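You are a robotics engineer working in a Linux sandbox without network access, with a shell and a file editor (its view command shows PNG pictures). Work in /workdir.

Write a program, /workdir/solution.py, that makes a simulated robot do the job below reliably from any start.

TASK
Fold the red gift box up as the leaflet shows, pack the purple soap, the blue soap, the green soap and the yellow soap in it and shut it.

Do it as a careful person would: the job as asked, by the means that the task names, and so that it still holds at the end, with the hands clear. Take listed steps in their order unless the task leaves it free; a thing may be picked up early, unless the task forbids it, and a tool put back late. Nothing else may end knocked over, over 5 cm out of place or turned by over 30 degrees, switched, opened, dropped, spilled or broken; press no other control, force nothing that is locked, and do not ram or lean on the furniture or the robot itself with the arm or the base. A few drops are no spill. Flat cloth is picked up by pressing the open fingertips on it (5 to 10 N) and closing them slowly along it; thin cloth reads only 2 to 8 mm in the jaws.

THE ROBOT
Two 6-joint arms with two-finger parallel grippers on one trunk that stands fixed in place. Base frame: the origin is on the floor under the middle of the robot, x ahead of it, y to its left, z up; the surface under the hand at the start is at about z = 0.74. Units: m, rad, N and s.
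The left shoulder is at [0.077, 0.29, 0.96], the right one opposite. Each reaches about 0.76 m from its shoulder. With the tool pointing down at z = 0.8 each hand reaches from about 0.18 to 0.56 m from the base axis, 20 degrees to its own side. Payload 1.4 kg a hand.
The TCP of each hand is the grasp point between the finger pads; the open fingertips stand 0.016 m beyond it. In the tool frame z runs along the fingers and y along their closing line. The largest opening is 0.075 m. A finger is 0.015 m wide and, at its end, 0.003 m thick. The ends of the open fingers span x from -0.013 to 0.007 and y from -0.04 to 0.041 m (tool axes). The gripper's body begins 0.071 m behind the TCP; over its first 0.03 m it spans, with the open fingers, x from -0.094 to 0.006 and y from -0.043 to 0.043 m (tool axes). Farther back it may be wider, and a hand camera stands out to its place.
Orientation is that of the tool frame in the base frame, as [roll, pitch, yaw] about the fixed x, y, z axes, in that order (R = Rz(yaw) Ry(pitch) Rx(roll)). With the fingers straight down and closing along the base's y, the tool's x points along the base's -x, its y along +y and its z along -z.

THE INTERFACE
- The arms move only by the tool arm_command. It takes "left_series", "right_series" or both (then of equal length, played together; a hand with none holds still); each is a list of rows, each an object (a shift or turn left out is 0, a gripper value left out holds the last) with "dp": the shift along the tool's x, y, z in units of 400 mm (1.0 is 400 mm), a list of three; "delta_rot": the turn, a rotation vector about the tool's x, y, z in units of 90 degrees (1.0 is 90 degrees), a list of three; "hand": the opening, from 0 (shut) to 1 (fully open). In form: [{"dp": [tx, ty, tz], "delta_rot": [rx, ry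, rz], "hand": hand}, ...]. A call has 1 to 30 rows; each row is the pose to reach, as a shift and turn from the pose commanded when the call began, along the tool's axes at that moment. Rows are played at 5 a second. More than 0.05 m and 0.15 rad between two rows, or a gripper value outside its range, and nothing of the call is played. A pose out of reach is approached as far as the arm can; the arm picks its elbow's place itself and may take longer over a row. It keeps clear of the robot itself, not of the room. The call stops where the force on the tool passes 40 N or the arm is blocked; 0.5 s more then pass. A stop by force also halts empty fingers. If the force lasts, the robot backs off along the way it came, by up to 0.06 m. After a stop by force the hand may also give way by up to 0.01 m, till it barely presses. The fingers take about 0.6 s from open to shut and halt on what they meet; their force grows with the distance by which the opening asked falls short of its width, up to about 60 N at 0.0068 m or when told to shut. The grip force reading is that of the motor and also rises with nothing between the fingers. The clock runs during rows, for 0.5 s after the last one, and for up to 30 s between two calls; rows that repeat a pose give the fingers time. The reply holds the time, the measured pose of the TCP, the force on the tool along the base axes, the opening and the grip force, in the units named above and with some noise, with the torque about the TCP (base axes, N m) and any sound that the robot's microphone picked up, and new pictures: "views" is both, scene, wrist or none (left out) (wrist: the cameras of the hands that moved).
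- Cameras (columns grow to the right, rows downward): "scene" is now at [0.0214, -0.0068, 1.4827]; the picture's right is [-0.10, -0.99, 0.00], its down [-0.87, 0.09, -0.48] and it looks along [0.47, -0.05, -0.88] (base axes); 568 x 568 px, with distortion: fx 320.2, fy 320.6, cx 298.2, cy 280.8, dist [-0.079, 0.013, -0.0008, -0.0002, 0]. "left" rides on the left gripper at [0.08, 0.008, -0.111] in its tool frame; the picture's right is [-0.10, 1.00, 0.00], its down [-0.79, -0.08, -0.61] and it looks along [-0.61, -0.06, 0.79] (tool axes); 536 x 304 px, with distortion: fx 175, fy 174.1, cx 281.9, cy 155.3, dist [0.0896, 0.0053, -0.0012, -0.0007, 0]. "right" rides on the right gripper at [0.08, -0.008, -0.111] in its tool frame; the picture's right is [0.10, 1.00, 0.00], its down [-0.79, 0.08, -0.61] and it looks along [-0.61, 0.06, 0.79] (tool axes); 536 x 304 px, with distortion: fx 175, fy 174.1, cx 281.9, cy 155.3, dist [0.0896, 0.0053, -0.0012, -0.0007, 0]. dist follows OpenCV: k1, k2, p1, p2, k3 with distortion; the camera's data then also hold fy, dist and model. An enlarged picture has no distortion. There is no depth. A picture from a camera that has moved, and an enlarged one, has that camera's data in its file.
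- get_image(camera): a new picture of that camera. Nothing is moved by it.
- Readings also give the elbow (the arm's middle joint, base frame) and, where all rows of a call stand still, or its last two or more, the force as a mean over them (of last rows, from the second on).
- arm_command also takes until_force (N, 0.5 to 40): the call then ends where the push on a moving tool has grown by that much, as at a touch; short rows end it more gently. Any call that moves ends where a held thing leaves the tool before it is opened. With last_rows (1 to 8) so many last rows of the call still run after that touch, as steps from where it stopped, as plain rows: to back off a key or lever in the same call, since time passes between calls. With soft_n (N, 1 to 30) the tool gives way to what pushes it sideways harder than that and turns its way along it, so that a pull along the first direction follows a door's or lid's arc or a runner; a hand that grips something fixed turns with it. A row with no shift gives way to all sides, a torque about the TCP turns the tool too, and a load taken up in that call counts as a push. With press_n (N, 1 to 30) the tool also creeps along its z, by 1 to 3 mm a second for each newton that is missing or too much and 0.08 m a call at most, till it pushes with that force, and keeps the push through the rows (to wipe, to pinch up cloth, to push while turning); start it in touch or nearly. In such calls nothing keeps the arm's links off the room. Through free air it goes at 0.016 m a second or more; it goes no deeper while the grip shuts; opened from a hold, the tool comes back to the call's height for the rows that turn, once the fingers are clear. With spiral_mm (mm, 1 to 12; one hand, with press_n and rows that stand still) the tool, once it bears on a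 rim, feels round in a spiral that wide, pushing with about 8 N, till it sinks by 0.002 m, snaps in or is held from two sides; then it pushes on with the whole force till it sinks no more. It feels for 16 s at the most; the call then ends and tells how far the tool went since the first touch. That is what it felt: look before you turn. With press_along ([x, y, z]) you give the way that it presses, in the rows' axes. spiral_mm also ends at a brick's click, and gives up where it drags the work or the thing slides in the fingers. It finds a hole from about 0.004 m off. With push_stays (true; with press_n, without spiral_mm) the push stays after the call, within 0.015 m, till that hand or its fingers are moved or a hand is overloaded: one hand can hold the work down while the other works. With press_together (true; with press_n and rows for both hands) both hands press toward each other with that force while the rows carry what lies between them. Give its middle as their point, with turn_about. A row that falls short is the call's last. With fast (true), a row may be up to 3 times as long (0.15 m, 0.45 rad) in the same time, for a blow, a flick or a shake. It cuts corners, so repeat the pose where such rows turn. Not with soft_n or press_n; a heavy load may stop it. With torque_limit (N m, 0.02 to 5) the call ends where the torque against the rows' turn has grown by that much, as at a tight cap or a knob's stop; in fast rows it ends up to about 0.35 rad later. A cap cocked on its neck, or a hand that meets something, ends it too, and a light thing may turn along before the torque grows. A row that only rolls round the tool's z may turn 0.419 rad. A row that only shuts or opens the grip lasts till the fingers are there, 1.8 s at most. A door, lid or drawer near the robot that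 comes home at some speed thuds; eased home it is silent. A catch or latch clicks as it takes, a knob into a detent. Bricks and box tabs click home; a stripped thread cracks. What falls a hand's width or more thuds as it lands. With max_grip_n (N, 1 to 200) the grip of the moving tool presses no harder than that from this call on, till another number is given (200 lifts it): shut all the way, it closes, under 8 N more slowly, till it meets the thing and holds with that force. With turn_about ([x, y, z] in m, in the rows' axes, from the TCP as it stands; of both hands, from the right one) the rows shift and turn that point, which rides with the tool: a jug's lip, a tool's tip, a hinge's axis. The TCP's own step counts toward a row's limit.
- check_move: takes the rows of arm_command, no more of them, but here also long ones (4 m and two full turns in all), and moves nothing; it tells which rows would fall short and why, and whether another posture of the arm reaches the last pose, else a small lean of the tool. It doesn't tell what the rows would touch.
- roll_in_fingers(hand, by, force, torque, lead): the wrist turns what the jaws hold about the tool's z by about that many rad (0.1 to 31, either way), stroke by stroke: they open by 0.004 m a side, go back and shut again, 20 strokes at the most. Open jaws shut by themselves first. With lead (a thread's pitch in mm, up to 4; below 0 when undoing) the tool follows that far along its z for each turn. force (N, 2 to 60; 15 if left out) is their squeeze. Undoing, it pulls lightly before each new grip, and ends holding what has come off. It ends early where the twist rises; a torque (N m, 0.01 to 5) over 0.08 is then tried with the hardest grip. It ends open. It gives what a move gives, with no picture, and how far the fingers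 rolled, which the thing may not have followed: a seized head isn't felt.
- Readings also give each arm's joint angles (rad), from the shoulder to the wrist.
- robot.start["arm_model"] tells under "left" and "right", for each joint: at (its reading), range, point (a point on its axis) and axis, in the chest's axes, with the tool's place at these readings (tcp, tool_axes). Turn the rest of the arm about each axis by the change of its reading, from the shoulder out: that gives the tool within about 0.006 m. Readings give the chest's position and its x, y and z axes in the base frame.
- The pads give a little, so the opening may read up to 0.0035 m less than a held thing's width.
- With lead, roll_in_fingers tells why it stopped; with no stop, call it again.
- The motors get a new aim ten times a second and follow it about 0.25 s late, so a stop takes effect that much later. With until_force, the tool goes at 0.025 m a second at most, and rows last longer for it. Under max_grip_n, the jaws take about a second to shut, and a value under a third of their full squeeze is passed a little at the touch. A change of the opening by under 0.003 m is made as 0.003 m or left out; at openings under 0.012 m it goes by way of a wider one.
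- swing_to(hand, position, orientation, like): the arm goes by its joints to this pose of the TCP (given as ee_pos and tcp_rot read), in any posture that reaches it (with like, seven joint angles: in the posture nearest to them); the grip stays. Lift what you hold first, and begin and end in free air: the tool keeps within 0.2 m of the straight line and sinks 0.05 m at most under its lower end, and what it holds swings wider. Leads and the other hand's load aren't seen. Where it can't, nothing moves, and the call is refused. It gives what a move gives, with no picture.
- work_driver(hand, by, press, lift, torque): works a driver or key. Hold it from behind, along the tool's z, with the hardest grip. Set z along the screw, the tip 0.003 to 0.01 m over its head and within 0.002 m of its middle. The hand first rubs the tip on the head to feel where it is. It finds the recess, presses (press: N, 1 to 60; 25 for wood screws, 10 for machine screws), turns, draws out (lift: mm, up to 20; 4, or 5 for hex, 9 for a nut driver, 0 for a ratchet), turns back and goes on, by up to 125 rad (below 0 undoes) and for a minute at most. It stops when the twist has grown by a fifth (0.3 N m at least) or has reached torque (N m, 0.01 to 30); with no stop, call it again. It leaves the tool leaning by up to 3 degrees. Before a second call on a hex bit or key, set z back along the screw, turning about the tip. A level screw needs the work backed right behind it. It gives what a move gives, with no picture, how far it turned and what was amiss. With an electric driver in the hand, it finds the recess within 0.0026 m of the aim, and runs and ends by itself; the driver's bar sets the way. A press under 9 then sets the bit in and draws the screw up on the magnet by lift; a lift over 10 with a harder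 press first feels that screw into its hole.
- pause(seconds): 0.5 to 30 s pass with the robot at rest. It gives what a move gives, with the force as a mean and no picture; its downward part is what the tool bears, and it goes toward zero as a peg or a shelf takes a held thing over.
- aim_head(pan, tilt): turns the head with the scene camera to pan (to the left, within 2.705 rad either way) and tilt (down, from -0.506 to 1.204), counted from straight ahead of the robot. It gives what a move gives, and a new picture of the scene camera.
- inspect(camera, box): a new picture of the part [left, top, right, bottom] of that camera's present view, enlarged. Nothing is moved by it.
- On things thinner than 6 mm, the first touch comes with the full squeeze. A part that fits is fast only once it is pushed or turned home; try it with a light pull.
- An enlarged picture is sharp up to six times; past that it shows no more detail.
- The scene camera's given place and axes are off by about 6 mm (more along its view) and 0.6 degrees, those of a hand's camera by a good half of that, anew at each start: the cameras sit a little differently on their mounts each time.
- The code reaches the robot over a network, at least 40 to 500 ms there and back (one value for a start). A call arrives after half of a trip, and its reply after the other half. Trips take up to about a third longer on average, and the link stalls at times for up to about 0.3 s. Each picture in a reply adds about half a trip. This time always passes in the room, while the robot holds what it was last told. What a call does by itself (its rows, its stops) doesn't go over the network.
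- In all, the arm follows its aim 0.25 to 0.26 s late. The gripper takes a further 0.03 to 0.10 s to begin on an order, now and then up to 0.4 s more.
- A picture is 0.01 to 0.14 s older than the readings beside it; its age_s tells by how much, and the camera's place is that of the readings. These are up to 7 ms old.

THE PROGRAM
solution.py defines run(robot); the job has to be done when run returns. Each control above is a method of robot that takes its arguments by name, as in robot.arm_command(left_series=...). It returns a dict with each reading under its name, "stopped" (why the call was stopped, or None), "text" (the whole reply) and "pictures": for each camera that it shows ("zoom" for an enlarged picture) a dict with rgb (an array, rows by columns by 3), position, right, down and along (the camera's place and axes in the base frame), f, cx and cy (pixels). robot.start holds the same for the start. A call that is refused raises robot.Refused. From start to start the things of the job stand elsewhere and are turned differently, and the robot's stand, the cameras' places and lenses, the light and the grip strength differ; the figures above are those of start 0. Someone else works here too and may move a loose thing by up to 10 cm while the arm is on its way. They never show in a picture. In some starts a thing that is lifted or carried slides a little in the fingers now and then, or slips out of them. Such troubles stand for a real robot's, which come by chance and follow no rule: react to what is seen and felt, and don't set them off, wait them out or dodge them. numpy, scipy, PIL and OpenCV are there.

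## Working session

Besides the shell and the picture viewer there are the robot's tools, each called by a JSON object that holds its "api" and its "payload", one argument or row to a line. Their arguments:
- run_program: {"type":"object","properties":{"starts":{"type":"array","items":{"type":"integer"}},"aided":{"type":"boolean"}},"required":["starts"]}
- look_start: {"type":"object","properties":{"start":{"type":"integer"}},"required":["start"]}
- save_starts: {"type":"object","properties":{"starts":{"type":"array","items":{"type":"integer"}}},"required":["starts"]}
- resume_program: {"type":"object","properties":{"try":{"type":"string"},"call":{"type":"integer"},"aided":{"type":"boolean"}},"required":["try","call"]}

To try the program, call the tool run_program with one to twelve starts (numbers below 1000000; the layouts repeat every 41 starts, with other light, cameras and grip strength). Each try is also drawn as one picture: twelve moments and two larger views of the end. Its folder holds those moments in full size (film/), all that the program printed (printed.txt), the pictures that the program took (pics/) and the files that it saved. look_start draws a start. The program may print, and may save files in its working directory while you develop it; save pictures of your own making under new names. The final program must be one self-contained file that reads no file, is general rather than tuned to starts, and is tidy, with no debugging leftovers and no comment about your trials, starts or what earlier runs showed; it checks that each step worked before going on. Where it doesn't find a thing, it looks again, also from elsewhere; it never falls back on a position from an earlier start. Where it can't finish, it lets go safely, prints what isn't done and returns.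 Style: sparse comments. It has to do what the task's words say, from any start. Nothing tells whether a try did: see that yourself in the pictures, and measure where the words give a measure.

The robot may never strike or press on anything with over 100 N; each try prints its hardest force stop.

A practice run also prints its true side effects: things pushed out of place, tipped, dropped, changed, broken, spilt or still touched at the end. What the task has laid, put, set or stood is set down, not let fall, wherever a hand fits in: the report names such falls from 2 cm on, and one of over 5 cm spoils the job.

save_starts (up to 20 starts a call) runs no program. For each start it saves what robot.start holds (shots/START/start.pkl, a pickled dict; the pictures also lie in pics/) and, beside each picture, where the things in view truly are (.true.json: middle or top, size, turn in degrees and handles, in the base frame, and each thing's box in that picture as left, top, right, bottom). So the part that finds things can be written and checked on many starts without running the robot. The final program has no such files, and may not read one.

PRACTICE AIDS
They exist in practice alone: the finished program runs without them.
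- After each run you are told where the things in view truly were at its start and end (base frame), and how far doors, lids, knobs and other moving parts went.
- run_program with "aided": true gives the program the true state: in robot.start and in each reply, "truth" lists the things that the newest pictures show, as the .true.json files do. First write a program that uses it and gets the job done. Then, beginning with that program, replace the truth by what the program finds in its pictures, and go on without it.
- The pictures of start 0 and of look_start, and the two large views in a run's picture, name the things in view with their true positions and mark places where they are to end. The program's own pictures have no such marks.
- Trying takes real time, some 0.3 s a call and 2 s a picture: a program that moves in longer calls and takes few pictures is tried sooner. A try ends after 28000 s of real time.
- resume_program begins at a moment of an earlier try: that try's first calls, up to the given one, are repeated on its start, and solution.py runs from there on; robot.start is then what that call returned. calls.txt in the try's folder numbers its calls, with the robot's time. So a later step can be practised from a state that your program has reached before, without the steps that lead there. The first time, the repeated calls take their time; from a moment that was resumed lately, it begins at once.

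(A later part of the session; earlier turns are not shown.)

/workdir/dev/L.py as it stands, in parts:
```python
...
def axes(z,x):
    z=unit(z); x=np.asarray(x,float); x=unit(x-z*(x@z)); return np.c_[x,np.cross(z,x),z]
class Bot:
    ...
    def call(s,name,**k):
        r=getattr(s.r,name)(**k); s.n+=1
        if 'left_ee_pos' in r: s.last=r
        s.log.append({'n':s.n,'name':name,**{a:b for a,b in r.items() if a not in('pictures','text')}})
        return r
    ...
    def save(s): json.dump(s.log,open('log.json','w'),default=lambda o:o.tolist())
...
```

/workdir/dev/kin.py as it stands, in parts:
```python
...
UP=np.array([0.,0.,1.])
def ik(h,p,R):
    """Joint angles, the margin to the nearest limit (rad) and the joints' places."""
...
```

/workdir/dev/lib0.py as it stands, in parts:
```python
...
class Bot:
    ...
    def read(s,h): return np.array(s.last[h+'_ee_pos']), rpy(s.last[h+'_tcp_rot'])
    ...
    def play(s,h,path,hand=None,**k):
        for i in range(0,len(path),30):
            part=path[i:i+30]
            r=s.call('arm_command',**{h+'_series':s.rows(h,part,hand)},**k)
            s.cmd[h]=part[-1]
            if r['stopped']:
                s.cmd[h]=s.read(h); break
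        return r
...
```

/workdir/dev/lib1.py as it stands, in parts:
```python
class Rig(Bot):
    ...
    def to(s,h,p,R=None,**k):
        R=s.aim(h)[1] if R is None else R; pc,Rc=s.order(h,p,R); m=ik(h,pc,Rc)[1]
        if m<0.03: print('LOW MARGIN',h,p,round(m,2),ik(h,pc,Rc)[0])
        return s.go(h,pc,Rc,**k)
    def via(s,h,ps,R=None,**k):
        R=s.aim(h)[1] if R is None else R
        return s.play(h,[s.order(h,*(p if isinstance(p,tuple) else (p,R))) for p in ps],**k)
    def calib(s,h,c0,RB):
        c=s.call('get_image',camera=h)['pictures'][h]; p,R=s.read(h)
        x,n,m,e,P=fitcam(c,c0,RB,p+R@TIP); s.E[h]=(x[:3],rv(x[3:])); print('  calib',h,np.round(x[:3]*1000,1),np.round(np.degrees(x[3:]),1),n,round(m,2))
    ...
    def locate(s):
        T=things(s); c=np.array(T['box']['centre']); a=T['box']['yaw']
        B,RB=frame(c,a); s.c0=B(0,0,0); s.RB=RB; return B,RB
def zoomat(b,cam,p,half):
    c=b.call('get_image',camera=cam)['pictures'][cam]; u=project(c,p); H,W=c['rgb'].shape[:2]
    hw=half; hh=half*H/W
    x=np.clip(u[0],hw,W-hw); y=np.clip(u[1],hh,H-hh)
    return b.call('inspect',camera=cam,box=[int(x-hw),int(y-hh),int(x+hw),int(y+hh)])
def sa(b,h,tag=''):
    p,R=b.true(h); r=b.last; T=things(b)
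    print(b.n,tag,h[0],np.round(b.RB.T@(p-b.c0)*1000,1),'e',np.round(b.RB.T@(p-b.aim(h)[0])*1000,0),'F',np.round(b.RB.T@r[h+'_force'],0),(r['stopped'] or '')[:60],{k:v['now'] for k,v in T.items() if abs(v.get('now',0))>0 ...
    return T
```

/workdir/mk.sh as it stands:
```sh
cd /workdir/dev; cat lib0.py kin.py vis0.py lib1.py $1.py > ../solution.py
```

View /workdir/pics/m.png

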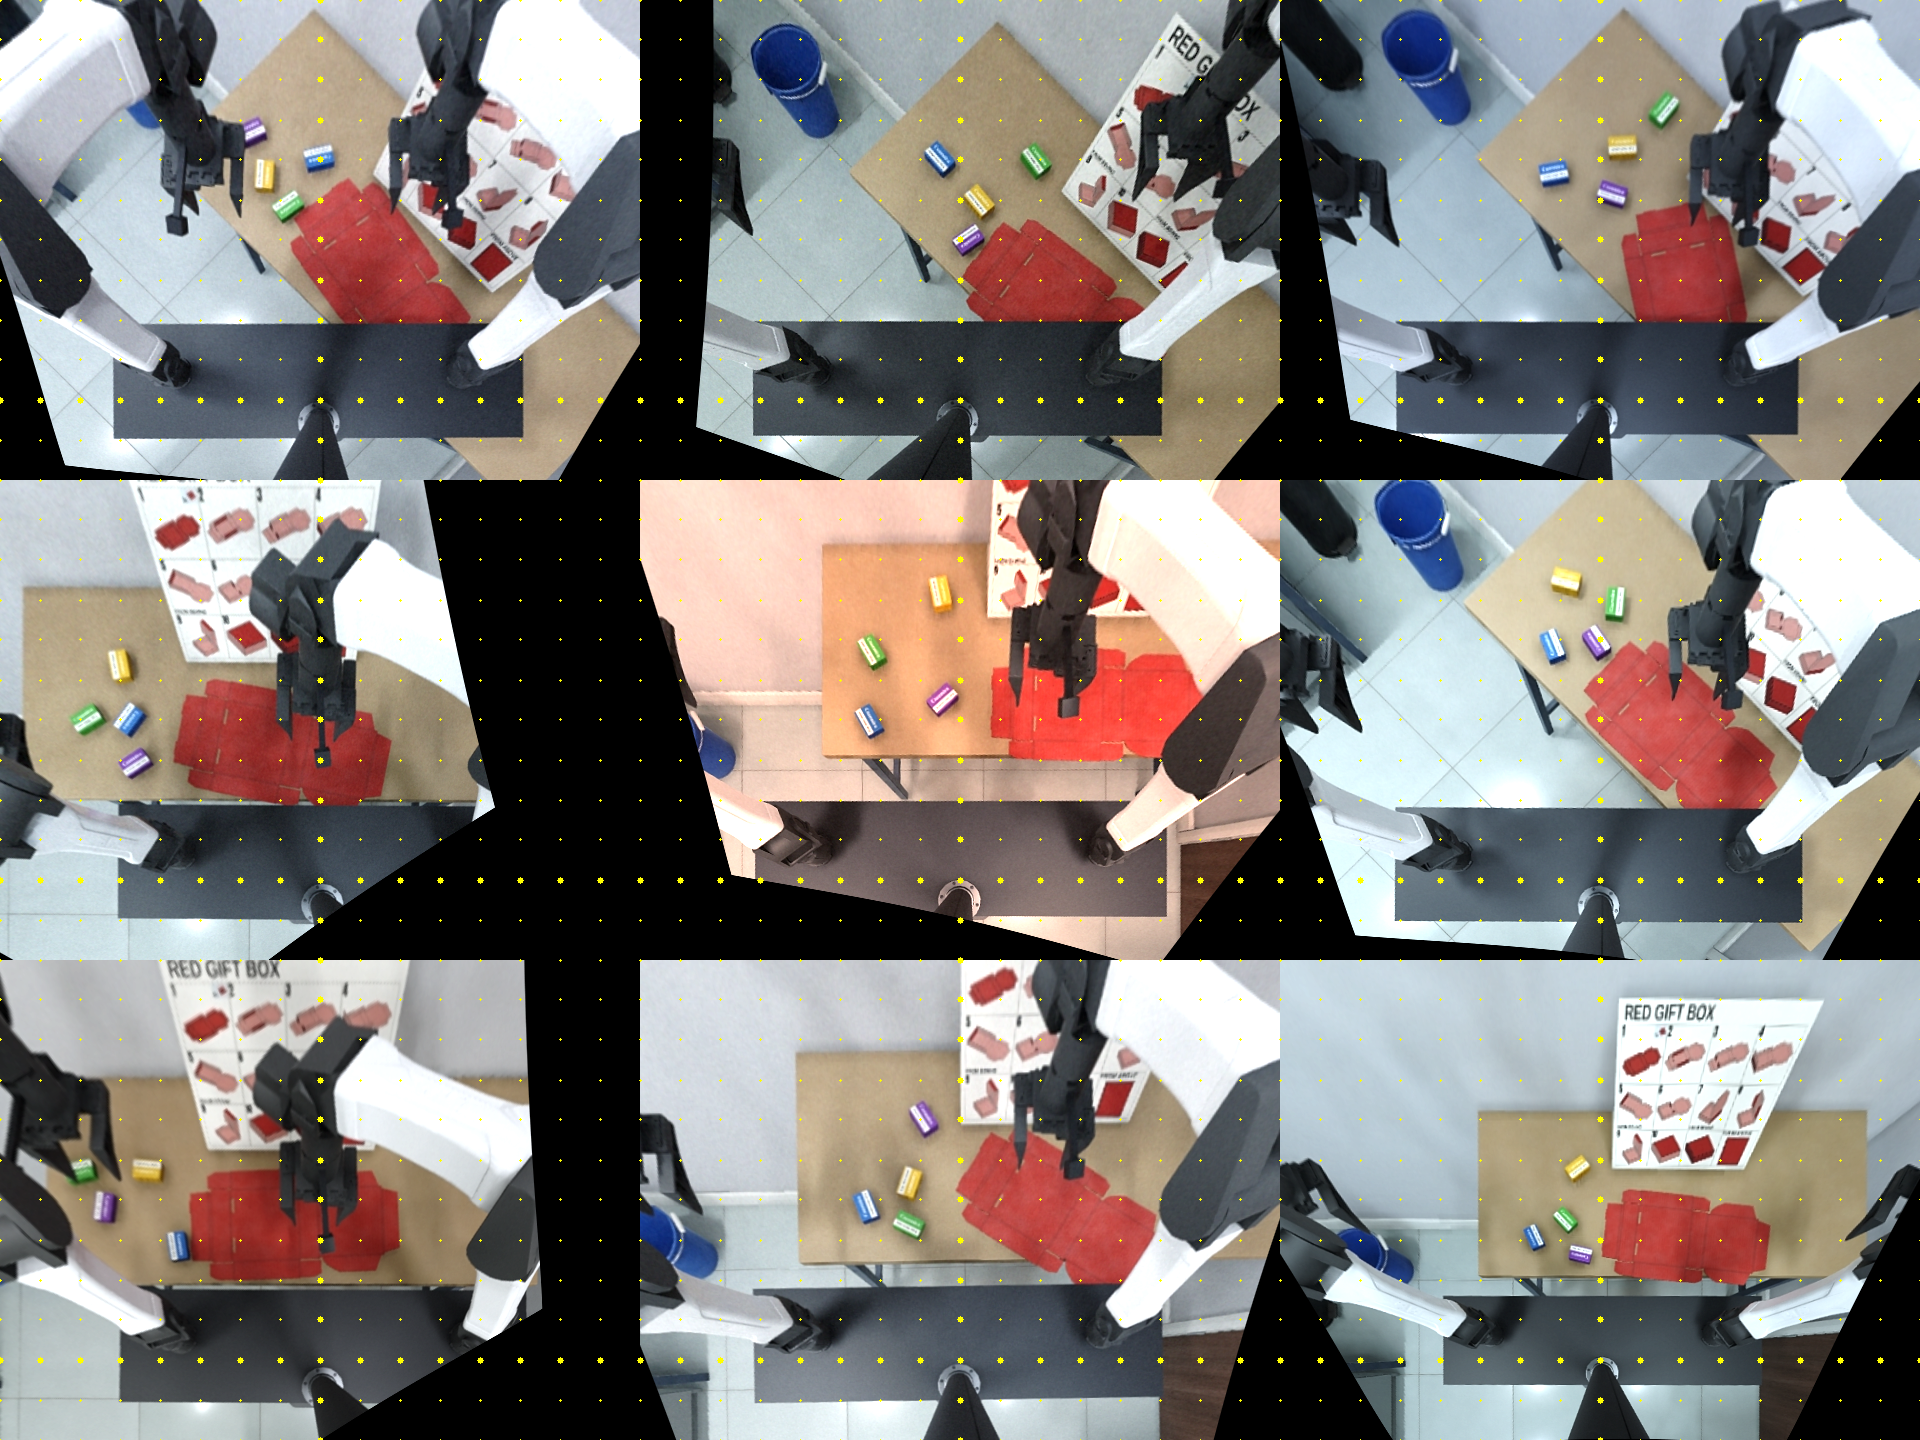

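```bash
cd /workdir
cat > dev/e7.py <<'EOF'
def run(robot):
    b=Rig(robot); B,RB=b.locate(); X,Y=RB[:,0],RB[:,1]
    RR=axes(-UP-0.25*Y,Y)
    b.to('right',B(-40,50,100),RR,hand=0.6); b.calib('right',b.c0,RB)
    b.to('right',B(-40,50,15),RR); b.to('right',B(-40,50,-1),step=0.01,hold=1); sa(b,'right')
    b.to('right',B(25,50,-1),step=0.01,hold=1); sa(b,'right')
    b.to('right',B(22,50,30)); 
    B,RB=b.locate(); X,Y=RB[:,0],RB[:,1]
    b.to('right',B(-50,30,30),hand=0); b.to('right',B(-50,30,-4),step=0.01,hold=1); sa(b,'right')
    h='left'; t=np.radians(55)
    RL=axes(-UP*np.cos(t)-X*np.sin(t),X)
    b.to(h,B(160,-30,100),RL,hand=0); b.calib(h,b.c0,RB)
    b.to(h,B(165,-30,-15)); b.to(h,B(128,-30,-12),views='both'); sa(b,h)
    def at(a,r=40):
        t=np.radians(a); return B(91.5+r*np.cos(t)+6*np.sin(t),-30,1.5+r*np.sin(t)-6*np.cos(t))
    a0=-10
    for top in (20,45,70,90,110,130,150):
        if top==70: RL=axes(-UP*np.cos(0.8)-X*np.sin(0.8),X)
        b.via(h,[at(a) for a in np.arange(a0,top+1,5)]+[at(top)]*3,RL); sa(b,h,top)
        a0=max(-10,top-60)
        b.via(h,[at(a) for a in np.arange(top,a0-1,-10)],RL); sa(b,h,'back')
    b.to(h,B(170,-30,30),views='both')
    for i in range(2): b.call('pause',seconds=10); sa(b,h)
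    b.save()
EOF
sh mk.sh e7
```

```text
(no output)
```

{"api": "run_program", "payload": {
  "starts": [34],
  "aided": true
}}

```text
start 34: the program crashed; ended at 32 s after 27 calls; force stops 0; side effects: gift box is still touched; picture: runs/014_start34/film.png
truly, at the start (base frame, m): red gift box middle [0.42, -0.153, 0.741], turned 137.0 degrees; soap middle [0.598, 0.009, 0.75], turned 35.0 degrees; red gift box inside top [0.419, -0.155, 0.743], turned 137.0 degrees; soap middle [0.588, 0.118, 0.75], turned 23.0 degrees; soap middle [0.694, -0.038, 0.75], turned -5.0 degrees; soap middle [0.75, 0.084, 0.75], turned -105.0 degrees; red gift box back wall middle [0.344, -0.234, 0.741], turned to -0.0 degrees (shut 90.0, open 0.0); red gift box right back ear middle [0.26, -0.155, 0.741], turned to 0.0 degrees (shut 90.0, open 0.0); red gift box right side middle [0.335, -0.074, 0.741], turned to 0.0 degrees (shut 90.0, open 0.0); red gift box left back ear middle [0.429, -0.313, 0.741], turned to 0.0 degrees (shut 90.0, open 0.0); red gift box lid middle [0.272, -0.311, 0.741], turned to 0.0 degrees (shut 90.0, open 0.0); red gift box left side middle [0.504, -0.232, 0.741], turned to 0.0 degrees (shut 90.0, open 0.0); red gift box right lid wing middle [0.193, -0.242, 0.741], turned to 0.0 degrees (shut 90.0, open 0.0); red gift box front wall middle [0.495, -0.072, 0.741], turned to -0.0 degrees (shut 90.0, open 0.0); red gift box right front ear middle [0.412, 0.008, 0.741], turned to -0.0 degrees (shut 90.0, open 0.0); red gift box wall top middle [0.514, -0.052, 0.741], turned to -0.0 degrees (shut 90.0, open 0.0)
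truly, at the end (base frame, m): red gift box middle [0.4, -0.126, 0.741], turned 138.0 degrees; soap middle [0.598, 0.009, 0.75], turned 35.0 degrees; red gift box inside top [0.399, -0.128, 0.743], turned 138.0 degrees; soap middle [0.588, 0.118, 0.75], turned 23.0 degrees; soap middle [0.694, -0.038, 0.75], turned -5.0 degrees; soap middle [0.75, 0.084, 0.75], turned -105.0 degrees; red gift box left side middle [0.486, -0.204, 0.742], turned to 0.3 degrees (shut 90.0, open 0.0); red gift box back wall middle [0.326, -0.208, 0.741], turned to 0.1 degrees (shut 90.0, open 0.0); red gift box left back ear middle [0.411, -0.286, 0.742], turned to 0.2 degrees (shut 90.0, open 0.0); red gift box right front ear middle [0.391, 0.035, 0.742], turned to 0.0 degrees (shut 90.0, open 0.0); red gift box right side middle [0.315, -0.048, 0.742], turned to 0.3 degrees (shut 90.0, open 0.0); red gift box front wall middle [0.475, -0.044, 0.742], turned to 0.2 degrees (shut 90.0, open 0.0); red gift box left front ear middle [0.561, -0.121, 0.742], turned to 0.3 degrees (shut 90.0, open 0.0); red gift box wall top middle [0.493, -0.024, 0.742], turned to -0.0 degrees (shut 90.0, open 0.0); red gift box right back ear middle [0.241, -0.13, 0.742], turned to 0.2 degrees (shut 90.0, open 0.0); red gift box lid middle [0.255, -0.286, 0.742], turned to -0.1 degrees (shut 90.0, open 0.0)
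truly, parts that move: red gift box back wall turns from 90 (shut) to 0 (open) degrees: -0 at the start, -0 to 0.1 on the way, 0.1 at the end; red gift box right back ear turns from 90 (shut) to 0 (open) degrees: 0 at the start, 0 to 0.2 on the way, 0.2 at the end; red gift box right side turns from 90 (shut) to 0 (open) degrees: 0 at the start, 0 to 0.3 on the way, 0.3 at the end; red gift box left back ear turns from 90 (shut) to 0 (open) degrees: 0 at the start, 0 to 0.2 on the way, 0.2 at the end; red gift box lid turns from 90 (shut) to 0 (open) degrees: 0 at the start, -0.1 to 0 on the way, -0.1 at the end; red gift box left side turns from 90 (shut) to 0 (open) degrees: 0 at the start, 0 to 0.3 on the way, 0.3 at the end; red gift box right lid wing turns from 90 (shut) to 0 (open) degrees: 0 at the start, 0 to 0 on the way, 0 at the end; red gift box front wall turns from 90 (shut) to 0 (open) degrees: -0 at the start, -0 to 0.2 on the way, 0.2 at the end
  calib right [-0.4 -3.9 -0.2] [0.9 0.5 1.5] 157 0.1
6  r [-40.3  49.3   4.6] e [-0. -1.  6.] F [-0.  1. 13.]  {} [0. 0. 1.] 137.0 0
8  r [ 0.7 40.5  7.5] e [-24.  -9.   9.] F [-5.  1. 12.]  {} [30. -6.  1.] 138.0 0
13  r [-49.7  30.3   3.6] e [0. 0. 8.] F [ 2.  1. 20.]  {} [0. 0. 1.] 138.0 0
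  calib left [  9.4   7.1 -13.7] [3.2 2.4 0.7] 224 0.13
18  l [149.1 -68.8  99.7] e [ 21. -39. 112.] F [ 4. -1.  1.]  {} [0. 0. 1.] 138.0 0
20 20 l [150.4 -70.4 118.6] e [ 19. -40. 109.] F [ 0. -0. -1.]  {} [0. 0. 1.] 138.0 0
22 back l [150.  -70.5  99. ] e [ 20. -41. 110.] F [-0.  0.  2.]  {} [0. 0. 1.] 138.0 0
24 45 l [141.4 -71.4 134. ] e [ 17. -41. 108.] F [ 1.  0. -2.]  {} [0. 0. 1.] 138.0 0
26 back l [151.  -69.5 102.3] e [ 20. -39. 110.] F [ 1. -0.  1.]  {} [0. 0. 1.] 138.0 0
Traceback (most recent call last):
  File "solution.py", line 183, in run
    b.via(h,[at(a) for a in np.arange(a0,top+1,5)]+[at(top)]*3,RL); sa(b,h,top)
    ~~~~~^^^^^^^^^^^^^^^^^^^^^^^^^^^^^^^^^^^^^^^^^^^^^^^^^^^^^^^^^
  File "solution.py", line 147, in via
    return s.play(h,[s.order(h,*(p if isinstance(p,tuple) else (p,R))) for p in ps],**k)
           ~~~~~~^^^^^^^^^^^^^^^^^^^^^^^^^^^^^^^^^^^^^^^^^^^^^^^^^^^^^^^^^^^^^^^^^^^^^^^
  File "solution.py", line 33, in play
    r=s.call('arm_command',**{h+'_series':s.rows(h,part,hand)},**k)
  File "solution.py", line 15, in call
    r=getattr(s.r,name)(**k); s.n+=1
Refused: row 1 steps farther than a row can; nothing moved
```

```bash
cd /workdir; python3 - <<'EOF'
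s=open('dev/lib0.py').read()
s=s.replace("""            if r['stopped']:
                s.cmd[h]=s.read(h); break""","""            more=[l for l in r['text'].split('\\n') if not l.startswith(('left_','right_','chest','head pan','clock')) and 'joints allow' not in l]
            if more: print('   !',s.n,' | '.join(more)[:330])
            if r['stopped'] or 'short' in r['text']:
                s.cmd[h]=s.read(h); break""")
open('dev/lib0.py','w').write(s)
s=open('dev/e7.py').read()
s=s.replace("        if top==70: RL=axes(-UP*np.cos(0.8)-X*np.sin(0.8),X)\n","")
s=s.replace("b.to('right',B(25,50,-1)","b.to('right',B(45,50,0)").replace("b.to('right',B(22,50,30))","b.to('right',B(25,50,30))")
s=s.replace("t=np.radians(55)","t=np.radians(45)").replace("    b.to(h,B(160,-30,100),RL,hand=0)","    b.to(h,[0.3,0.2,0.95],RL,hand=0); b.to(h,B(150,-60,100),RL,hand=0)").replace("-30,","-60,")
open('dev/e7.py','w').write(s)
EOF
sh mk.sh e7
```

```text
(no output)
```

{"api": "run_program", "payload": {
  "starts": [34],
  "aided": true
}}

```text
start 34: the program ran to its end; ended at 96 s after 52 calls; force stops 0; side effects: gift box is still touched; picture: runs/015_start34/film.png
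truly, at the start (base frame, m): red gift box middle [0.42, -0.153, 0.741], turned 137.0 degrees; soap middle [0.598, 0.009, 0.75], turned 35.0 degrees; red gift box inside top [0.419, -0.155, 0.743], turned 137.0 degrees; soap middle [0.588, 0.118, 0.75], turned 23.0 degrees; soap middle [0.694, -0.038, 0.75], turned -5.0 degrees; soap middle [0.75, 0.084, 0.75], turned -105.0 degrees; red gift box back wall middle [0.344, -0.234, 0.741], turned to -0.0 degrees (shut 90.0, open 0.0); red gift box right back ear middle [0.26, -0.155, 0.741], turned to 0.0 degrees (shut 90.0, open 0.0); red gift box right side middle [0.335, -0.074, 0.741], turned to 0.0 degrees (shut 90.0, open 0.0); red gift box left back ear middle [0.429, -0.313, 0.741], turned to 0.0 degrees (shut 90.0, open 0.0); red gift box lid middle [0.272, -0.311, 0.741], turned to 0.0 degrees (shut 90.0, open 0.0); red gift box left side middle [0.504, -0.232, 0.741], turned to 0.0 degrees (shut 90.0, open 0.0); red gift box right lid wing middle [0.193, -0.242, 0.741], turned to 0.0 degrees (shut 90.0, open 0.0); red gift box front wall middle [0.495, -0.072, 0.741], turned to -0.0 degrees (shut 90.0, open 0.0); red gift box right front ear middle [0.412, 0.008, 0.741], turned to -0.0 degrees (shut 90.0, open 0.0); red gift box wall top middle [0.514, -0.052, 0.741], turned to -0.0 degrees (shut 90.0, open 0.0)
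truly, at the end (base frame, m): red gift box middle [0.387, -0.111, 0.742], turned 137.0 degrees; soap middle [0.598, 0.009, 0.75], turned 35.0 degrees; red gift box inside top [0.385, -0.113, 0.743], turned 137.0 degrees; soap middle [0.588, 0.118, 0.75], turned 23.0 degrees; soap middle [0.694, -0.038, 0.75], turned -5.0 degrees; soap middle [0.75, 0.084, 0.75], turned -105.0 degrees; red gift box left side middle [0.472, -0.19, 0.742], turned to 1.4 degrees (shut 90.0, open 0.0); red gift box back wall middle [0.312, -0.193, 0.742], turned to 0.1 degrees (shut 90.0, open 0.0); red gift box right front ear middle [0.378, 0.05, 0.74], turned to 0.0 degrees (shut 90.0, open 0.0); red gift box right side middle [0.301, -0.033, 0.74], turned to -5.8 degrees (shut 90.0, open 0.0); red gift box left back ear middle [0.397, -0.271, 0.742], turned to 0.2 degrees (shut 90.0, open 0.0); red gift box front wall middle [0.462, -0.03, 0.742], turned to 0.1 degrees (shut 90.0, open 0.0); red gift box left front ear middle [0.548, -0.107, 0.742], turned to 0.3 degrees (shut 90.0, open 0.0); red gift box wall top middle [0.48, -0.01, 0.742], turned to -0.0 degrees (shut 90.0, open 0.0); red gift box right back ear middle [0.227, -0.115, 0.741], turned to 1.5 degrees (shut 90.0, open 0.0); red gift box lid middle [0.24, -0.271, 0.742], turned to -0.1 degrees (shut 90.0, open 0.0)
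truly, parts that move: red gift box back wall turns from 90 (shut) to 0 (open) degrees: -0 at the start, -0 to 0.5 on the way, 0.1 at the end; red gift box right back ear turns from 90 (shut) to 0 (open) degrees: 0 at the start, 0 to 2.2 on the way, 1.5 at the end; red gift box right side turns from 90 (shut) to 0 (open) degrees: 0 at the start, -26.2 to 1.1 on the way, -5.8 at the end; red gift box left back ear turns from 90 (shut) to 0 (open) degrees: 0 at the start, 0 to 0.2 on the way, 0.2 at the end; red gift box lid turns from 90 (shut) to 0 (open) degrees: 0 at the start, -0.1 to 0 on the way, -0.1 at the end; red gift box left side turns from 90 (shut) to 0 (open) degrees: 0 at the start, 0 to 1.4 on the way, 1.4 at the end; red gift box right lid wing turns from 90 (shut) to 0 (open) degrees: 0 at the start, 0 to 0 on the way, 0 at the end; red gift box front wall turns from 90 (shut) to 0 (open) degrees: -0 at the start, -0 to 0.2 on the way, 0.1 at the end
 {'right side': -5.6, 'right back ear': 0.9} [-1. -1.  2.] 138.0 0
21 20 l [134.6 -60.9   6.4] e [ 3. -1. -3.] F [ 1. -0. -1.]  {'right side': 1.1, 'right back ear': 0.9} [-1. -1.  1.] 138.0 0
23 back l [130.2 -59.7 -10.6] e [0. 0. 1.] F [ 7. -2.  9.]  {'right side': -26.2, 'left side': 1.4, 'right back ear': 2.2} [0. 0. 4.] 138.0 1
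25 45 l [124.8 -60.3  25.5] e [ 1. -0. -0.] F [ 1.  0. -0.]  {'right side': -6.0, 'left side': 1.4, 'right back ear': 1.6} [0. 0. 2.] 138.0 0
27 back l [130.3 -60.   -5.3] e [-0. -0.  3.] F [ 5. -1.  7.]  {'right side': -20.0, 'left side': 1.4, 'right back ear': 1.7} [0. 0. 3.] 137.0 1
29 70 l [111.7 -60.3  36.7] e [ 1. -0. -0.] F [-1. -0. -1.]  {'right side': -6.1, 'left side': 1.4, 'right back ear': 1.6} [ 1. -1.  2.] 137.0 0
31 back l [131.9 -60.9   3.2] e [-0. -1.  1.] F [ 0. -1.  3.]  {'right side': -7.2, 'left side': 1.4, 'right back ear': 1.5} [ 1. -1.  2.] 137.0 0
33 90 l [ 97.8 -59.7  42.7] e [0. 0. 1.] F [2. 0. 1.]  {'right side': -6.0, 'left side': 1.4, 'right back ear': 1.5} [ 1. -1.  2.] 137.0 0
35 back l [129.1 -60.6  17.8] e [-0. -1.  1.] F [-0. -1.  3.]  {'right side': -6.0, 'left side': 1.4, 'right back ear': 1.5} [ 1. -1.  2.] 137.0 0
37 110 l [ 82.8 -59.7  42.3] e [-1.  0.  1.] F [2. 1. 2.]  {'left side': 1.4, 'right side': -5.9, 'right back ear': 1.5} [ 1. -1.  2.] 137.0 0
39 back l [120.5 -59.9  29.1] e [-1.  0.  1.] F [-3. -1. -1.]  {'right side': -5.9, 'left side': 1.4, 'right back ear': 1.5} [ 1. -1.  2.] 137.0 0
41 130 l [ 70.3 -60.6  37. ] e [-0. -1.  1.] F [2. 1. 1.]  {'left side': 1.4, 'right side': -5.9, 'right back ear': 1.5} [ 1. -1.  2.] 137.0 0
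43 back l [112.4 -60.3  36. ] e [ 2. -0. -1.] F [-3. -0. -1.]  {'right side': -5.9, 'left side': 1.4, 'right back ear': 1.5} [ 1. -1.  2.] 137.0 0
45 150 l [ 59.2 -60.5  27.1] e [-1. -0.  0.] F [ 1. -0.  1.]  {'left side': 1.4, 'right side': -5.9, 'right back ear': 1.5} [-0. -1.  2.] 137.0 0
47 back l [ 98.8 -58.9  41. ] e [ 1.  1. -0.] F [-2. -1. -1.]  {'right side': -5.9, 'left side': 1.4, 'right back ear': 1.5} [-0. -1.  2.] 137.0 0
   ! 48 left hand out of reach, approached as far as the arm can: row 2 (row 2: the arm would meet the robot's body; short by 0.005 m and 0.0 rad)
50  l [168.1 -59.5  30.3] e [0. 0. 0.] F [-0.  0. -2.]  {'left side': 1.4, 'right side': -5.8, 'right back ear': 1.5} [-0. -1.  2.] 137.0 0
52  l [168.1 -59.5  30.4] e [0. 0. 1.] F [-1. -0. -1.]  {'left side': 1.4, 'right side': -5.8, 'right back ear': 1.5} [-0. -1.  2.] 137.0 0
```

```bash
cd /workdir
python3 - <<'EOF'
s=open('dev/e7.py').read()
a=s.index("    h='left'")
s=s[:a]+"""    h='left'; t=np.radians(45)
    RL=max((axes(-UP*np.cos(t)-X*np.sin(t)+0.3*Y,s*Y) for s in(1,-1)),key=lambda R:ik(h,B(140,-60,0),R)[1]); print(ik(h,B(140,-60,0),RL)[:2])
    b.to(h,[0.36,0.15,0.95],RL,hand=0); b.to(h,B(140,-50,100),RL,hand=0); b.calib(h,b.c0,RB)
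    b.to(h,B(155,-50,30)); b.to(h,B(155,-50,-22)); b.to(h,B(128,-50,-22),views='both'); sa(b,h)
    def at(a,r=38):
        t=np.radians(a); return B(91.5+r*np.cos(t)+5*np.sin(t),-50,1.5+r*np.sin(t)-5*np.cos(t))
    a0=-20
    for top in (10,20,45,70,90,110,130,150):
        b.via(h,[at(a) for a in np.arange(a0,top+1,5)]+[at(top)]*3,RL); sa(b,h,top); zoomat(b,h,at(top),90)
        a0=max(-10,top-55)
        b.via(h,[at(a) for a in np.arange(top,a0-1,-10)],RL); sa(b,h,'back')
    b.to(h,B(150,-50,30),views='both')
    for i in range(1): b.call('pause',seconds=20); sa(b,h)
    b.save()
"""
open('dev/e7.py','w').write(s)
EOF
sh mk.sh e7
```

```text
(no output)
```

{"api": "run_program", "payload": {
  "starts": [34],
  "aided": true
}}

```text
start 34: the program ran to its end; ended at 105 s after 71 calls; force stops 0; side effects: gift box is still touched; picture: runs/016_start34/film.png
truly, at the start (base frame, m): red gift box middle [0.42, -0.153, 0.741], turned 137.0 degrees; soap middle [0.598, 0.009, 0.75], turned 35.0 degrees; red gift box inside top [0.419, -0.155, 0.743], turned 137.0 degrees; soap middle [0.588, 0.118, 0.75], turned 23.0 degrees; soap middle [0.694, -0.038, 0.75], turned -5.0 degrees; soap middle [0.75, 0.084, 0.75], turned -105.0 degrees; red gift box back wall middle [0.344, -0.234, 0.741], turned to -0.0 degrees (shut 90.0, open 0.0); red gift box right back ear middle [0.26, -0.155, 0.741], turned to 0.0 degrees (shut 90.0, open 0.0); red gift box right side middle [0.335, -0.074, 0.741], turned to 0.0 degrees (shut 90.0, open 0.0); red gift box left back ear middle [0.429, -0.313, 0.741], turned to 0.0 degrees (shut 90.0, open 0.0); red gift box lid middle [0.272, -0.311, 0.741], turned to 0.0 degrees (shut 90.0, open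 0.0); red gift box left side middle [0.504, -0.232, 0.741], turned to 0.0 degrees (shut 90.0, open 0.0); red gift box right lid wing middle [0.193, -0.242, 0.741], turned to 0.0 degrees (shut 90.0, open 0.0); red gift box front wall middle [0.495, -0.072, 0.741], turned to -0.0 degrees (shut 90.0, open 0.0); red gift box right front ear middle [0.412, 0.008, 0.741], turned to -0.0 degrees (shut 90.0, open 0.0); red gift box wall top middle [0.514, -0.052, 0.741], turned to -0.0 degrees (shut 90.0, open 0.0)
truly, at the end (base frame, m): red gift box middle [0.4, -0.119, 0.741], turned 134.0 degrees; soap middle [0.598, 0.009, 0.75], turned 35.0 degrees; red gift box inside top [0.399, -0.12, 0.743], turned 134.0 degrees; soap middle [0.588, 0.118, 0.75], turned 23.0 degrees; soap middle [0.694, -0.038, 0.75], turned -5.0 degrees; soap middle [0.75, 0.084, 0.75], turned -105.0 degrees; red gift box left side middle [0.481, -0.203, 0.742], turned to 0.5 degrees (shut 90.0, open 0.0); red gift box right side middle [0.32, -0.036, 0.742], turned to 0.0 degrees (shut 90.0, open 0.0); red gift box back wall middle [0.32, -0.196, 0.741], turned to 0.1 degrees (shut 90.0, open 0.0); red gift box right front ear middle [0.402, 0.042, 0.742], turned to 1.0 degrees (shut 90.0, open 0.0); red gift box left back ear middle [0.401, -0.279, 0.742], turned to 0.2 degrees (shut 90.0, open 0.0); red gift box front wall middle [0.48, -0.043, 0.742], turned to 0.1 degrees (shut 90.0, open 0.0); red gift box left front ear middle [0.562, -0.125, 0.742], turned to 0.3 degrees (shut 90.0, open 0.0); red gift box right back ear middle [0.241, -0.112, 0.742], turned to 0.3 degrees (shut 90.0, open 0.0); red gift box wall top middle [0.5, -0.024, 0.742], turned to -0.0 degrees (shut 90.0, open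 0.0); red gift box lid middle [0.244, -0.269, 0.742], turned to -0.1 degrees (shut 90.0, open 0.0)
truly, parts that move: red gift box back wall turns from 90 (shut) to 0 (open) degrees: -0 at the start, -0 to 0.2 on the way, 0.1 at the end; red gift box right back ear turns from 90 (shut) to 0 (open) degrees: 0 at the start, 0 to 0.3 on the way, 0.3 at the end; red gift box right side turns from 90 (shut) to 0 (open) degrees: 0 at the start, -0.1 to 14 on the way, 0 at the end; red gift box left back ear turns from 90 (shut) to 0 (open) degrees: 0 at the start, 0 to 0.2 on the way, 0.2 at the end; red gift box lid turns from 90 (shut) to 0 (open) degrees: 0 at the start, -0.1 to 0 on the way, -0.1 at the end; red gift box left side turns from 90 (shut) to 0 (open) degrees: 0 at the start, 0 to 0.5 on the way, 0.5 at the end; red gift box right lid wing turns from 90 (shut) to 0 (open) degrees: 0 at the start, 0 to 0 on the way, 0 at the end; red gift box front wall turns from 90 (shut) to 0 (open) degrees: -0 at the start, -0 to 0.2 on the way, 0.1 at the end
  calib right [-0.4 -3.9 -0.2] [0.9 0.5 1.5] 157 0.1
6  r [-40.7  49.    4.5] e [-1. -1.  5.] F [ 0.  2. 14.]  {} [0. 0. 1.] 137.0 0
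8  r [23.4 38.7  7.6] e [-22. -11.   8.] F [-5.  0. 10.]  {} [50. -8.  1.] 138.0 0
13  r [-49.8  30.7   3.7] e [0. 1. 8.] F [ 2.  1. 22.]  {} [0. 0. 1.] 138.0 0
(array([ 0.5116,  0.7682,  2.4999, -0.8495,  1.1273,  1.398 ]), np.float64(0.554095948579))
  calib left [ 4.1  6.1 -6.6] [3.5 4.4 1.5] 109 0.15
20  l [128.3 -50.6 -21.9] e [ 0. -1.  0.] F [ 1. -0.  3.]  {} [0. 0. 1.] 138.0 0
22 10 l [133.8 -49.1  -2.5] e [ 4.  1. -6.] F [ 0. -0. -3.]  {'right side': 4.4, 'right front ear': 1.2} [0. 0. 1.] 138.0 0
26 back l [130.6 -49.2 -12.9] e [ 3.  1. -3.] F [ 2. -1.  3.]  {'right front ear': 1.2} [0. 0. 1.] 138.0 0
28 20 l [134.9 -48.9   2.5] e [ 6.  1. -7.] F [-0. -0. -5.]  {'right side': 6.6, 'right front ear': 1.2} [0. 0. 1.] 138.0 0
32 back l [130.7 -49.4 -12.2] e [ 3.  1. -2.] F [2. 0. 3.]  {'right front ear': 1.2} [0. 0. 1.] 138.0 0
34 45 l [133.4 -50.9  11.1] e [ 11.  -1. -14.] F [ 3. -0. -6.]  {'right side': 12.7, 'right front ear': 1.2} [-1. -1.  1.] 137.0 0
38 back l [130.5 -51.   -8.4] e [ 2. -1. -2.] F [ 3. -1.  3.]  {'right front ear': 1.2} [-1. -1.  1.] 137.0 0
40 70 l [128.1 -54.   13.6] e [ 19.  -4. -22.] F [ 6. -3. -6.]  {'right side': 13.9, 'right front ear': 1.2} [-4. -3.  2.] 136.0 0
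44 back l [131.5 -53.6   4.2] e [ 3. -4. -6.] F [ 0. -0.  2.]  {'right side': 2.3, 'right front ear': 1.1} [-5. -3.  1.] 136.0 0
46 90 l [117.6 -55.   14.2] e [ 21.  -5. -25.] F [ 8. -3. -1.]  {'right side': 12.6, 'right front ear': 1.1} [-15.  -3.   1.] 135.0 0
50 back l [124.4 -50.3  21.7] e [ 1. -0. -0.] F [-0. -0.  1.]  {'right front ear': 1.1} [-16.  -3.   1.] 134.0 0
52 110 l [ 83.4 -49.2  39.7] e [0. 1. 1.] F [1. 0. 1.]  {'right front ear': 1.1} [-16.  -3.   1.] 134.0 0
56 back l [114.6 -49.8  31.3] e [-0.  0. -1.] F [0. 1. 2.]  {'right front ear': 1.1} [-16.  -3.   1.] 134.0 0
58 130 l [ 70.9 -49.4  35.6] e [-0.  1.  2.] F [2. 1. 1.]  {'right front ear': 1.1} [-15.  -4.   1.] 134.0 0
62 back l [104.3 -49.6  37.6] e [ 1.  0. -0.] F [-2.  0. -4.]  {'right front ear': 1.1} [-15.  -4.   1.] 134.0 0
64 150 l [ 62.  -50.2  24.7] e [ 1. -0. -0.] F [0. 0. 2.]  {'right front ear': 1.1} [-15.  -4.   1.] 134.0 0
68 back l [ 90.4 -50.6  37.9] e [ 1. -1. -2.] F [-2.  1. -1.]  {'right front ear': 1.1} [-15.  -4.   1.] 134.0 0
71  l [150.  -50.   29.7] e [-0. -0. -0.] F [-0.  0. -2.]  {'right front ear': 1.0} [-15.  -4.   1.] 134.0 0
```

```bash
cd /workdir
python3 - <<'EOF'
s=open('dev/e7.py').read()
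a=s.index("    b.to('right',B(-50,30,30)")
s=s[:a]+"""    b.to('right',B(0,200,150))
    h='left'
    def pose(a,op,r=10,y=-30,side=1):
        t=np.radians(a); d=np.cos(t)*X+np.sin(t)*UP; n=-np.sin(t)*X+np.cos(t)*UP
        return B(91.5,y,1.5)+d*r/1000-n*side*max(0,op*0.0375-0.002),axes(-d,sg*Y)
    sg=max((1,-1),key=lambda s:ik(h,B(140,-60,0),axes(-X-UP,s*Y))[1])
    p,R=pose(45,0.6)
    b.to(h,[0.36,0.15,0.95],R,hand=0.6); b.to(h,B(130,-30,100),R); b.calib(h,b.c0,RB)
    b.to(h,p+0.03*X+0.03*UP); b.to(h,p+0.025*X+0.003*UP); b.to(h,p+0.002*UP,views='both'); sa(b,h)
    for op in (0.45,0.3,0.15,0):
        b.to(h,pose(45,op)[0],hand=op,hold=1); sa(b,h,op)
    zoomat(b,h,p,90)
    a0=45
    for top in (45,70,90,110,130):
        b.via(h,[pose(a,0) for a in np.arange(a0,top+1,5)]+[pose(top,0)]*3); sa(b,h,top); print(b.last['left_opening'],RB.T@b.last['left_wrist_torque'])
        for back in (10,20,30):
            b.via(h,[pose(top-back+5,0),pose(top-back,0),pose(top-back,0)]); sa(b,h,top-back); print(RB.T@b.last['left_wrist_torque'])
        b.to(h,*pose(top-30,0),hand=0.3,hold=2); sa(b,h,'open'); b.to(h,*pose(top-30,0),hand=0,hold=2); a0=top-25
    b.to(h,*pose(100,0),hand=0.4,hold=2); b.to(h,pose(100,0)[0]+0.08*UP,views='both'); sa(b,h)
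    for i in range(1): b.call('pause',seconds=20); sa(b,h)
    b.save()
"""
open('dev/e8.py','w').write(s)
EOF
sh mk.sh e8
```

```text
(no output)
```

{"api": "run_program", "payload": {
  "starts": [34],
  "aided": true
}}

```text
start 34: the program crashed; ended at 32 s after 29 calls; force stops 0; side effects: none; picture: runs/017_start34/film.png
truly, at the start (base frame, m): red gift box middle [0.42, -0.153, 0.741], turned 137.0 degrees; soap middle [0.598, 0.009, 0.75], turned 35.0 degrees; red gift box inside top [0.419, -0.155, 0.743], turned 137.0 degrees; soap middle [0.588, 0.118, 0.75], turned 23.0 degrees; soap middle [0.694, -0.038, 0.75], turned -5.0 degrees; soap middle [0.75, 0.084, 0.75], turned -105.0 degrees; red gift box back wall middle [0.344, -0.234, 0.741], turned to -0.0 degrees (shut 90.0, open 0.0); red gift box right back ear middle [0.26, -0.155, 0.741], turned to 0.0 degrees (shut 90.0, open 0.0); red gift box right side middle [0.335, -0.074, 0.741], turned to 0.0 degrees (shut 90.0, open 0.0); red gift box left back ear middle [0.429, -0.313, 0.741], turned to 0.0 degrees (shut 90.0, open 0.0); red gift box lid middle [0.272, -0.311, 0.741], turned to 0.0 degrees (shut 90.0, open 0.0); red gift box left side middle [0.504, -0.232, 0.741], turned to 0.0 degrees (shut 90.0, open 0.0); red gift box right lid wing middle [0.193, -0.242, 0.741], turned to 0.0 degrees (shut 90.0, open 0.0); red gift box front wall middle [0.495, -0.072, 0.741], turned to -0.0 degrees (shut 90.0, open 0.0); red gift box right front ear middle [0.412, 0.008, 0.741], turned to -0.0 degrees (shut 90.0, open 0.0); red gift box wall top middle [0.514, -0.052, 0.741], turned to -0.0 degrees (shut 90.0, open 0.0)
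truly, at the end (base frame, m): red gift box middle [0.388, -0.113, 0.741], turned 138.0 degrees; soap middle [0.598, 0.009, 0.75], turned 35.0 degrees; red gift box inside top [0.387, -0.114, 0.743], turned 138.0 degrees; soap middle [0.588, 0.118, 0.75], turned 23.0 degrees; soap middle [0.694, -0.038, 0.75], turned -5.0 degrees; soap middle [0.75, 0.084, 0.75], turned -105.0 degrees; red gift box right side middle [0.302, -0.036, 0.742], turned to 0.5 degrees (shut 90.0, open 0.0); red gift box right front ear middle [0.377, 0.048, 0.742], turned to 0.0 degrees (shut 90.0, open 0.0); red gift box lid middle [0.244, -0.274, 0.741], turned to -0.0 degrees (shut 90.0, open 0.0); red gift box right back ear middle [0.229, -0.118, 0.742], turned to 0.2 degrees (shut 90.0, open 0.0); red gift box front wall middle [0.462, -0.03, 0.742], turned to 0.2 degrees (shut 90.0, open 0.0); red gift box wall top middle [0.48, -0.01, 0.742], turned to 0.0 degrees (shut 90.0, open 0.0); red gift box back wall middle [0.314, -0.195, 0.741], turned to 0.0 degrees (shut 90.0, open 0.0); red gift box right lid wing middle [0.163, -0.206, 0.742], turned to 0.0 degrees (shut 90.0, open 0.0); red gift box inner wall middle [0.498, 0.01, 0.742], turned to 0.0 degrees (shut 90.0, open 0.0); red gift box left lid wing middle [0.321, -0.347, 0.742], turned to 0.0 degrees (shut 90.0, open 0.0)
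truly, parts that move: red gift box back wall turns from 90 (shut) to 0 (open) degrees: -0 at the start, -0 to 0.1 on the way, 0 at the end; red gift box right back ear turns from 90 (shut) to 0 (open) degrees: 0 at the start, 0 to 0.2 on the way, 0.2 at the end; red gift box right side turns from 90 (shut) to 0 (open) degrees: 0 at the start, 0 to 0.5 on the way, 0.5 at the end; red gift box left back ear turns from 90 (shut) to 0 (open) degrees: 0 at the start, 0 to 0.3 on the way, 0.3 at the end; red gift box lid turns from 90 (shut) to 0 (open) degrees: 0 at the start, -0.1 to 0 on the way, -0 at the end; red gift box left side turns from 90 (shut) to 0 (open) degrees: 0 at the start, 0 to 0.3 on the way, 0.3 at the end; red gift box right lid wing turns from 90 (shut) to 0 (open) degrees: 0 at the start, 0 to 0 on the way, 0 at the end; red gift box front wall turns from 90 (shut) to 0 (open) degrees: -0 at the start, -0 to 0.2 on the way, 0.2 at the end
eet the robot's body; short by 0.022 m and 0.0 rad)
   ! 16 left hand out of reach, approached as far as the arm can: row 1 (row 1: the arm would meet the robot's body; short by 0.027 m and 0.0 rad)
   ! 17 left hand out of reach, approached as far as the arm can: row 1 (row 1: the arm would meet the robot's body; short by 0.029 m and 0.0 rad)
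18  l [136.2 -33.5  77.7] e [0. 0. 0.] F [ 0. -1.  2.]  {} [0. 0. 1.] 138.0 0
   ! 19 left hand out of reach, approached as far as the arm can: row 1 (row 1: the arm would meet the robot's body; short by 0.028 m and 0.0 rad)
20 0.45 l [136.3 -33.6  77.7] e [0. 0. 0.] F [-0.  0.  0.]  {} [0. 0. 1.] 138.0 0
   ! 21 left hand out of reach, approached as far as the arm can: row 1 (row 1: the arm would meet the robot's body; short by 0.028 m and 0.0 rad)
22 0.3 l [135.5 -32.7  78. ] e [0. 0. 0.] F [ 0. -1.  1.]  {} [0. 0. 1.] 138.0 0
   ! 23 left hand out of reach, approached as far as the arm can: row 1 (row 1: the arm would meet the robot's body; short by 0.042 m and 0.0 rad)
24 0.15 l [136.5 -33.9  77.5] e [0. 0. 0.] F [-0. -0.  0.]  {} [0. 0. 1.] 138.0 0
   ! 25 left hand out of reach, approached as far as the arm can: row 1 (row 1: the arm would meet the robot's body; short by 0.038 m and 0.0 rad)
26 0 l [136.1 -33.3  77.7] e [0. 0. 0.] F [ 0. -0. -2.]  {} [0. 0. 1.] 138.0 0
Traceback (most recent call last):
  File "solution.py", line 189, in run
    b.via(h,[pose(a,0) for a in np.arange(a0,top+1,5)]+[pose(top,0)]*3); sa(b,h,top); print(b.last['left_opening'],RB.T@b.last['left_wrist_torque'])
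    ~~~~~^^^^^^^^^^^^^^^^^^^^^^^^^^^^^^^^^^^^^^^^^^^^^^^^^^^^^^^^^^^^^^
  File "solution.py", line 149, in via
    return s.play(h,[s.order(h,*(p if isinstance(p,tuple) else (p,R))) for p in ps],**k)
           ~~~~~~^^^^^^^^^^^^^^^^^^^^^^^^^^^^^^^^^^^^^^^^^^^^^^^^^^^^^^^^^^^^^^^^^^^^^^^
  File "solution.py", line 33, in play
    r=s.call('arm_command',**{h+'_series':s.rows(h,part,hand)},**k)
  File "solution.py", line 15, in call
    r=getattr(s.r,name)(**k); s.n+=1
Refused: row 1 steps farther than a row can; nothing moved
```

```bash
cd /workdir; d=$(ls -d runs/* | tail -1); sed -E "s/'(left|right) (back|front) ear': -?[01]\.[0-9],? ?//g" $d/printed.txt | cut -c1-150 | head -32
```

```text
  calib right [-0.2 -3.8 -0.2] [1.  0.5 1.5] 156 0.11
6  r [-39.6  49.3   4.4] e [ 0. -1.  5.] F [ 1.  3. 13.]  {} [0. 0. 1.] 137.0 0
8  r [23.7 38.5  7.5] e [-21. -11.   7.] F [-5.  0. 11.]  {} [49. -8.  1.] 138.0 0
  calib left [ 9.9 -0.3 58.8] [14.1 11.1  2. ] 119 0.28
   ! 15 left hand out of reach, approached as far as the arm can: row 3 (row 3: the arm would meet the robot's body; short by 0.022 m and 0.0 rad)
   ! 16 left hand out of reach, approached as far as the arm can: row 1 (row 1: the arm would meet the robot's body; short by 0.027 m and 0.0 rad)
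   ! 17 left hand out of reach, approached as far as the arm can: row 1 (row 1: the arm would meet the robot's body; short by 0.029 m and 0.0 rad)
18  l [136.2 -33.5  77.7] e [0. 0. 0.] F [ 0. -1.  2.]  {} [0. 0. 1.] 138.0 0
   ! 19 left hand out of reach, approached as far as the arm can: row 1 (row 1: the arm would meet the robot's body; short by 0.028 m and 0.0 rad)
20 0.45 l [136.3 -33.6  77.7] e [0. 0. 0.] F [-0.  0.  0.]  {} [0. 0. 1.] 138.0 0
   ! 21 left hand out of reach, approached as far as the arm can: row 1 (row 1: the arm would meet the robot's body; short by 0.028 m and 0.0 rad)
22 0.3 l [135.5 -32.7  78. ] e [0. 0. 0.] F [ 0. -1.  1.]  {} [0. 0. 1.] 138.0 0
   ! 23 left hand out of reach, approached as far as the arm can: row 1 (row 1: the arm would meet the robot's body; short by 0.042 m and 0.0 rad)
24 0.15 l [136.5 -33.9  77.5] e [0. 0. 0.] F [-0. -0.  0.]  {} [0. 0. 1.] 138.0 0
   ! 25 left hand out of reach, approached as far as the arm can: row 1 (row 1: the arm would meet the robot's body; short by 0.038 m and 0.0 rad)
26 0 l [136.1 -33.3  77.7] e [0. 0. 0.] F [ 0. -0. -2.]  {} [0. 0. 1.] 138.0 0
Traceback (most recent call last):
  File "solution.py", line 189, in run
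    b.via(h,[pose(a,0) for a in np.arange(a0,top+1,5)]+[pose(top,0)]*3); sa(b,h,top); print(b.last['left_opening'],RB.T@b.last['left_wrist_torque'])
    ~~~~~^^^^^^^^^^^^^^^^^^^^^^^^^^^^^^^^^^^^^^^^^^^^^^^^^^^^^^^^^^^^^^
  File "solution.py", line 149, in via
    return s.play(h,[s.order(h,*(p if isinstance(p,tuple) else (p,R))) for p in ps],**k)
           ~~~~~~^^^^^^^^^^^^^^^^^^^^^^^^^^^^^^^^^^^^^^^^^^^^^^^^^^^^^^^^^^^^^^^^^^^^^^^
  File "solution.py", line 33, in play
    r=s.call('arm_command',**{h+'_series':s.rows(h,part,hand)},**k)
  File "solution.py", line 15, in call
    r=getattr(s.r,name)(**k); s.n+=1
```

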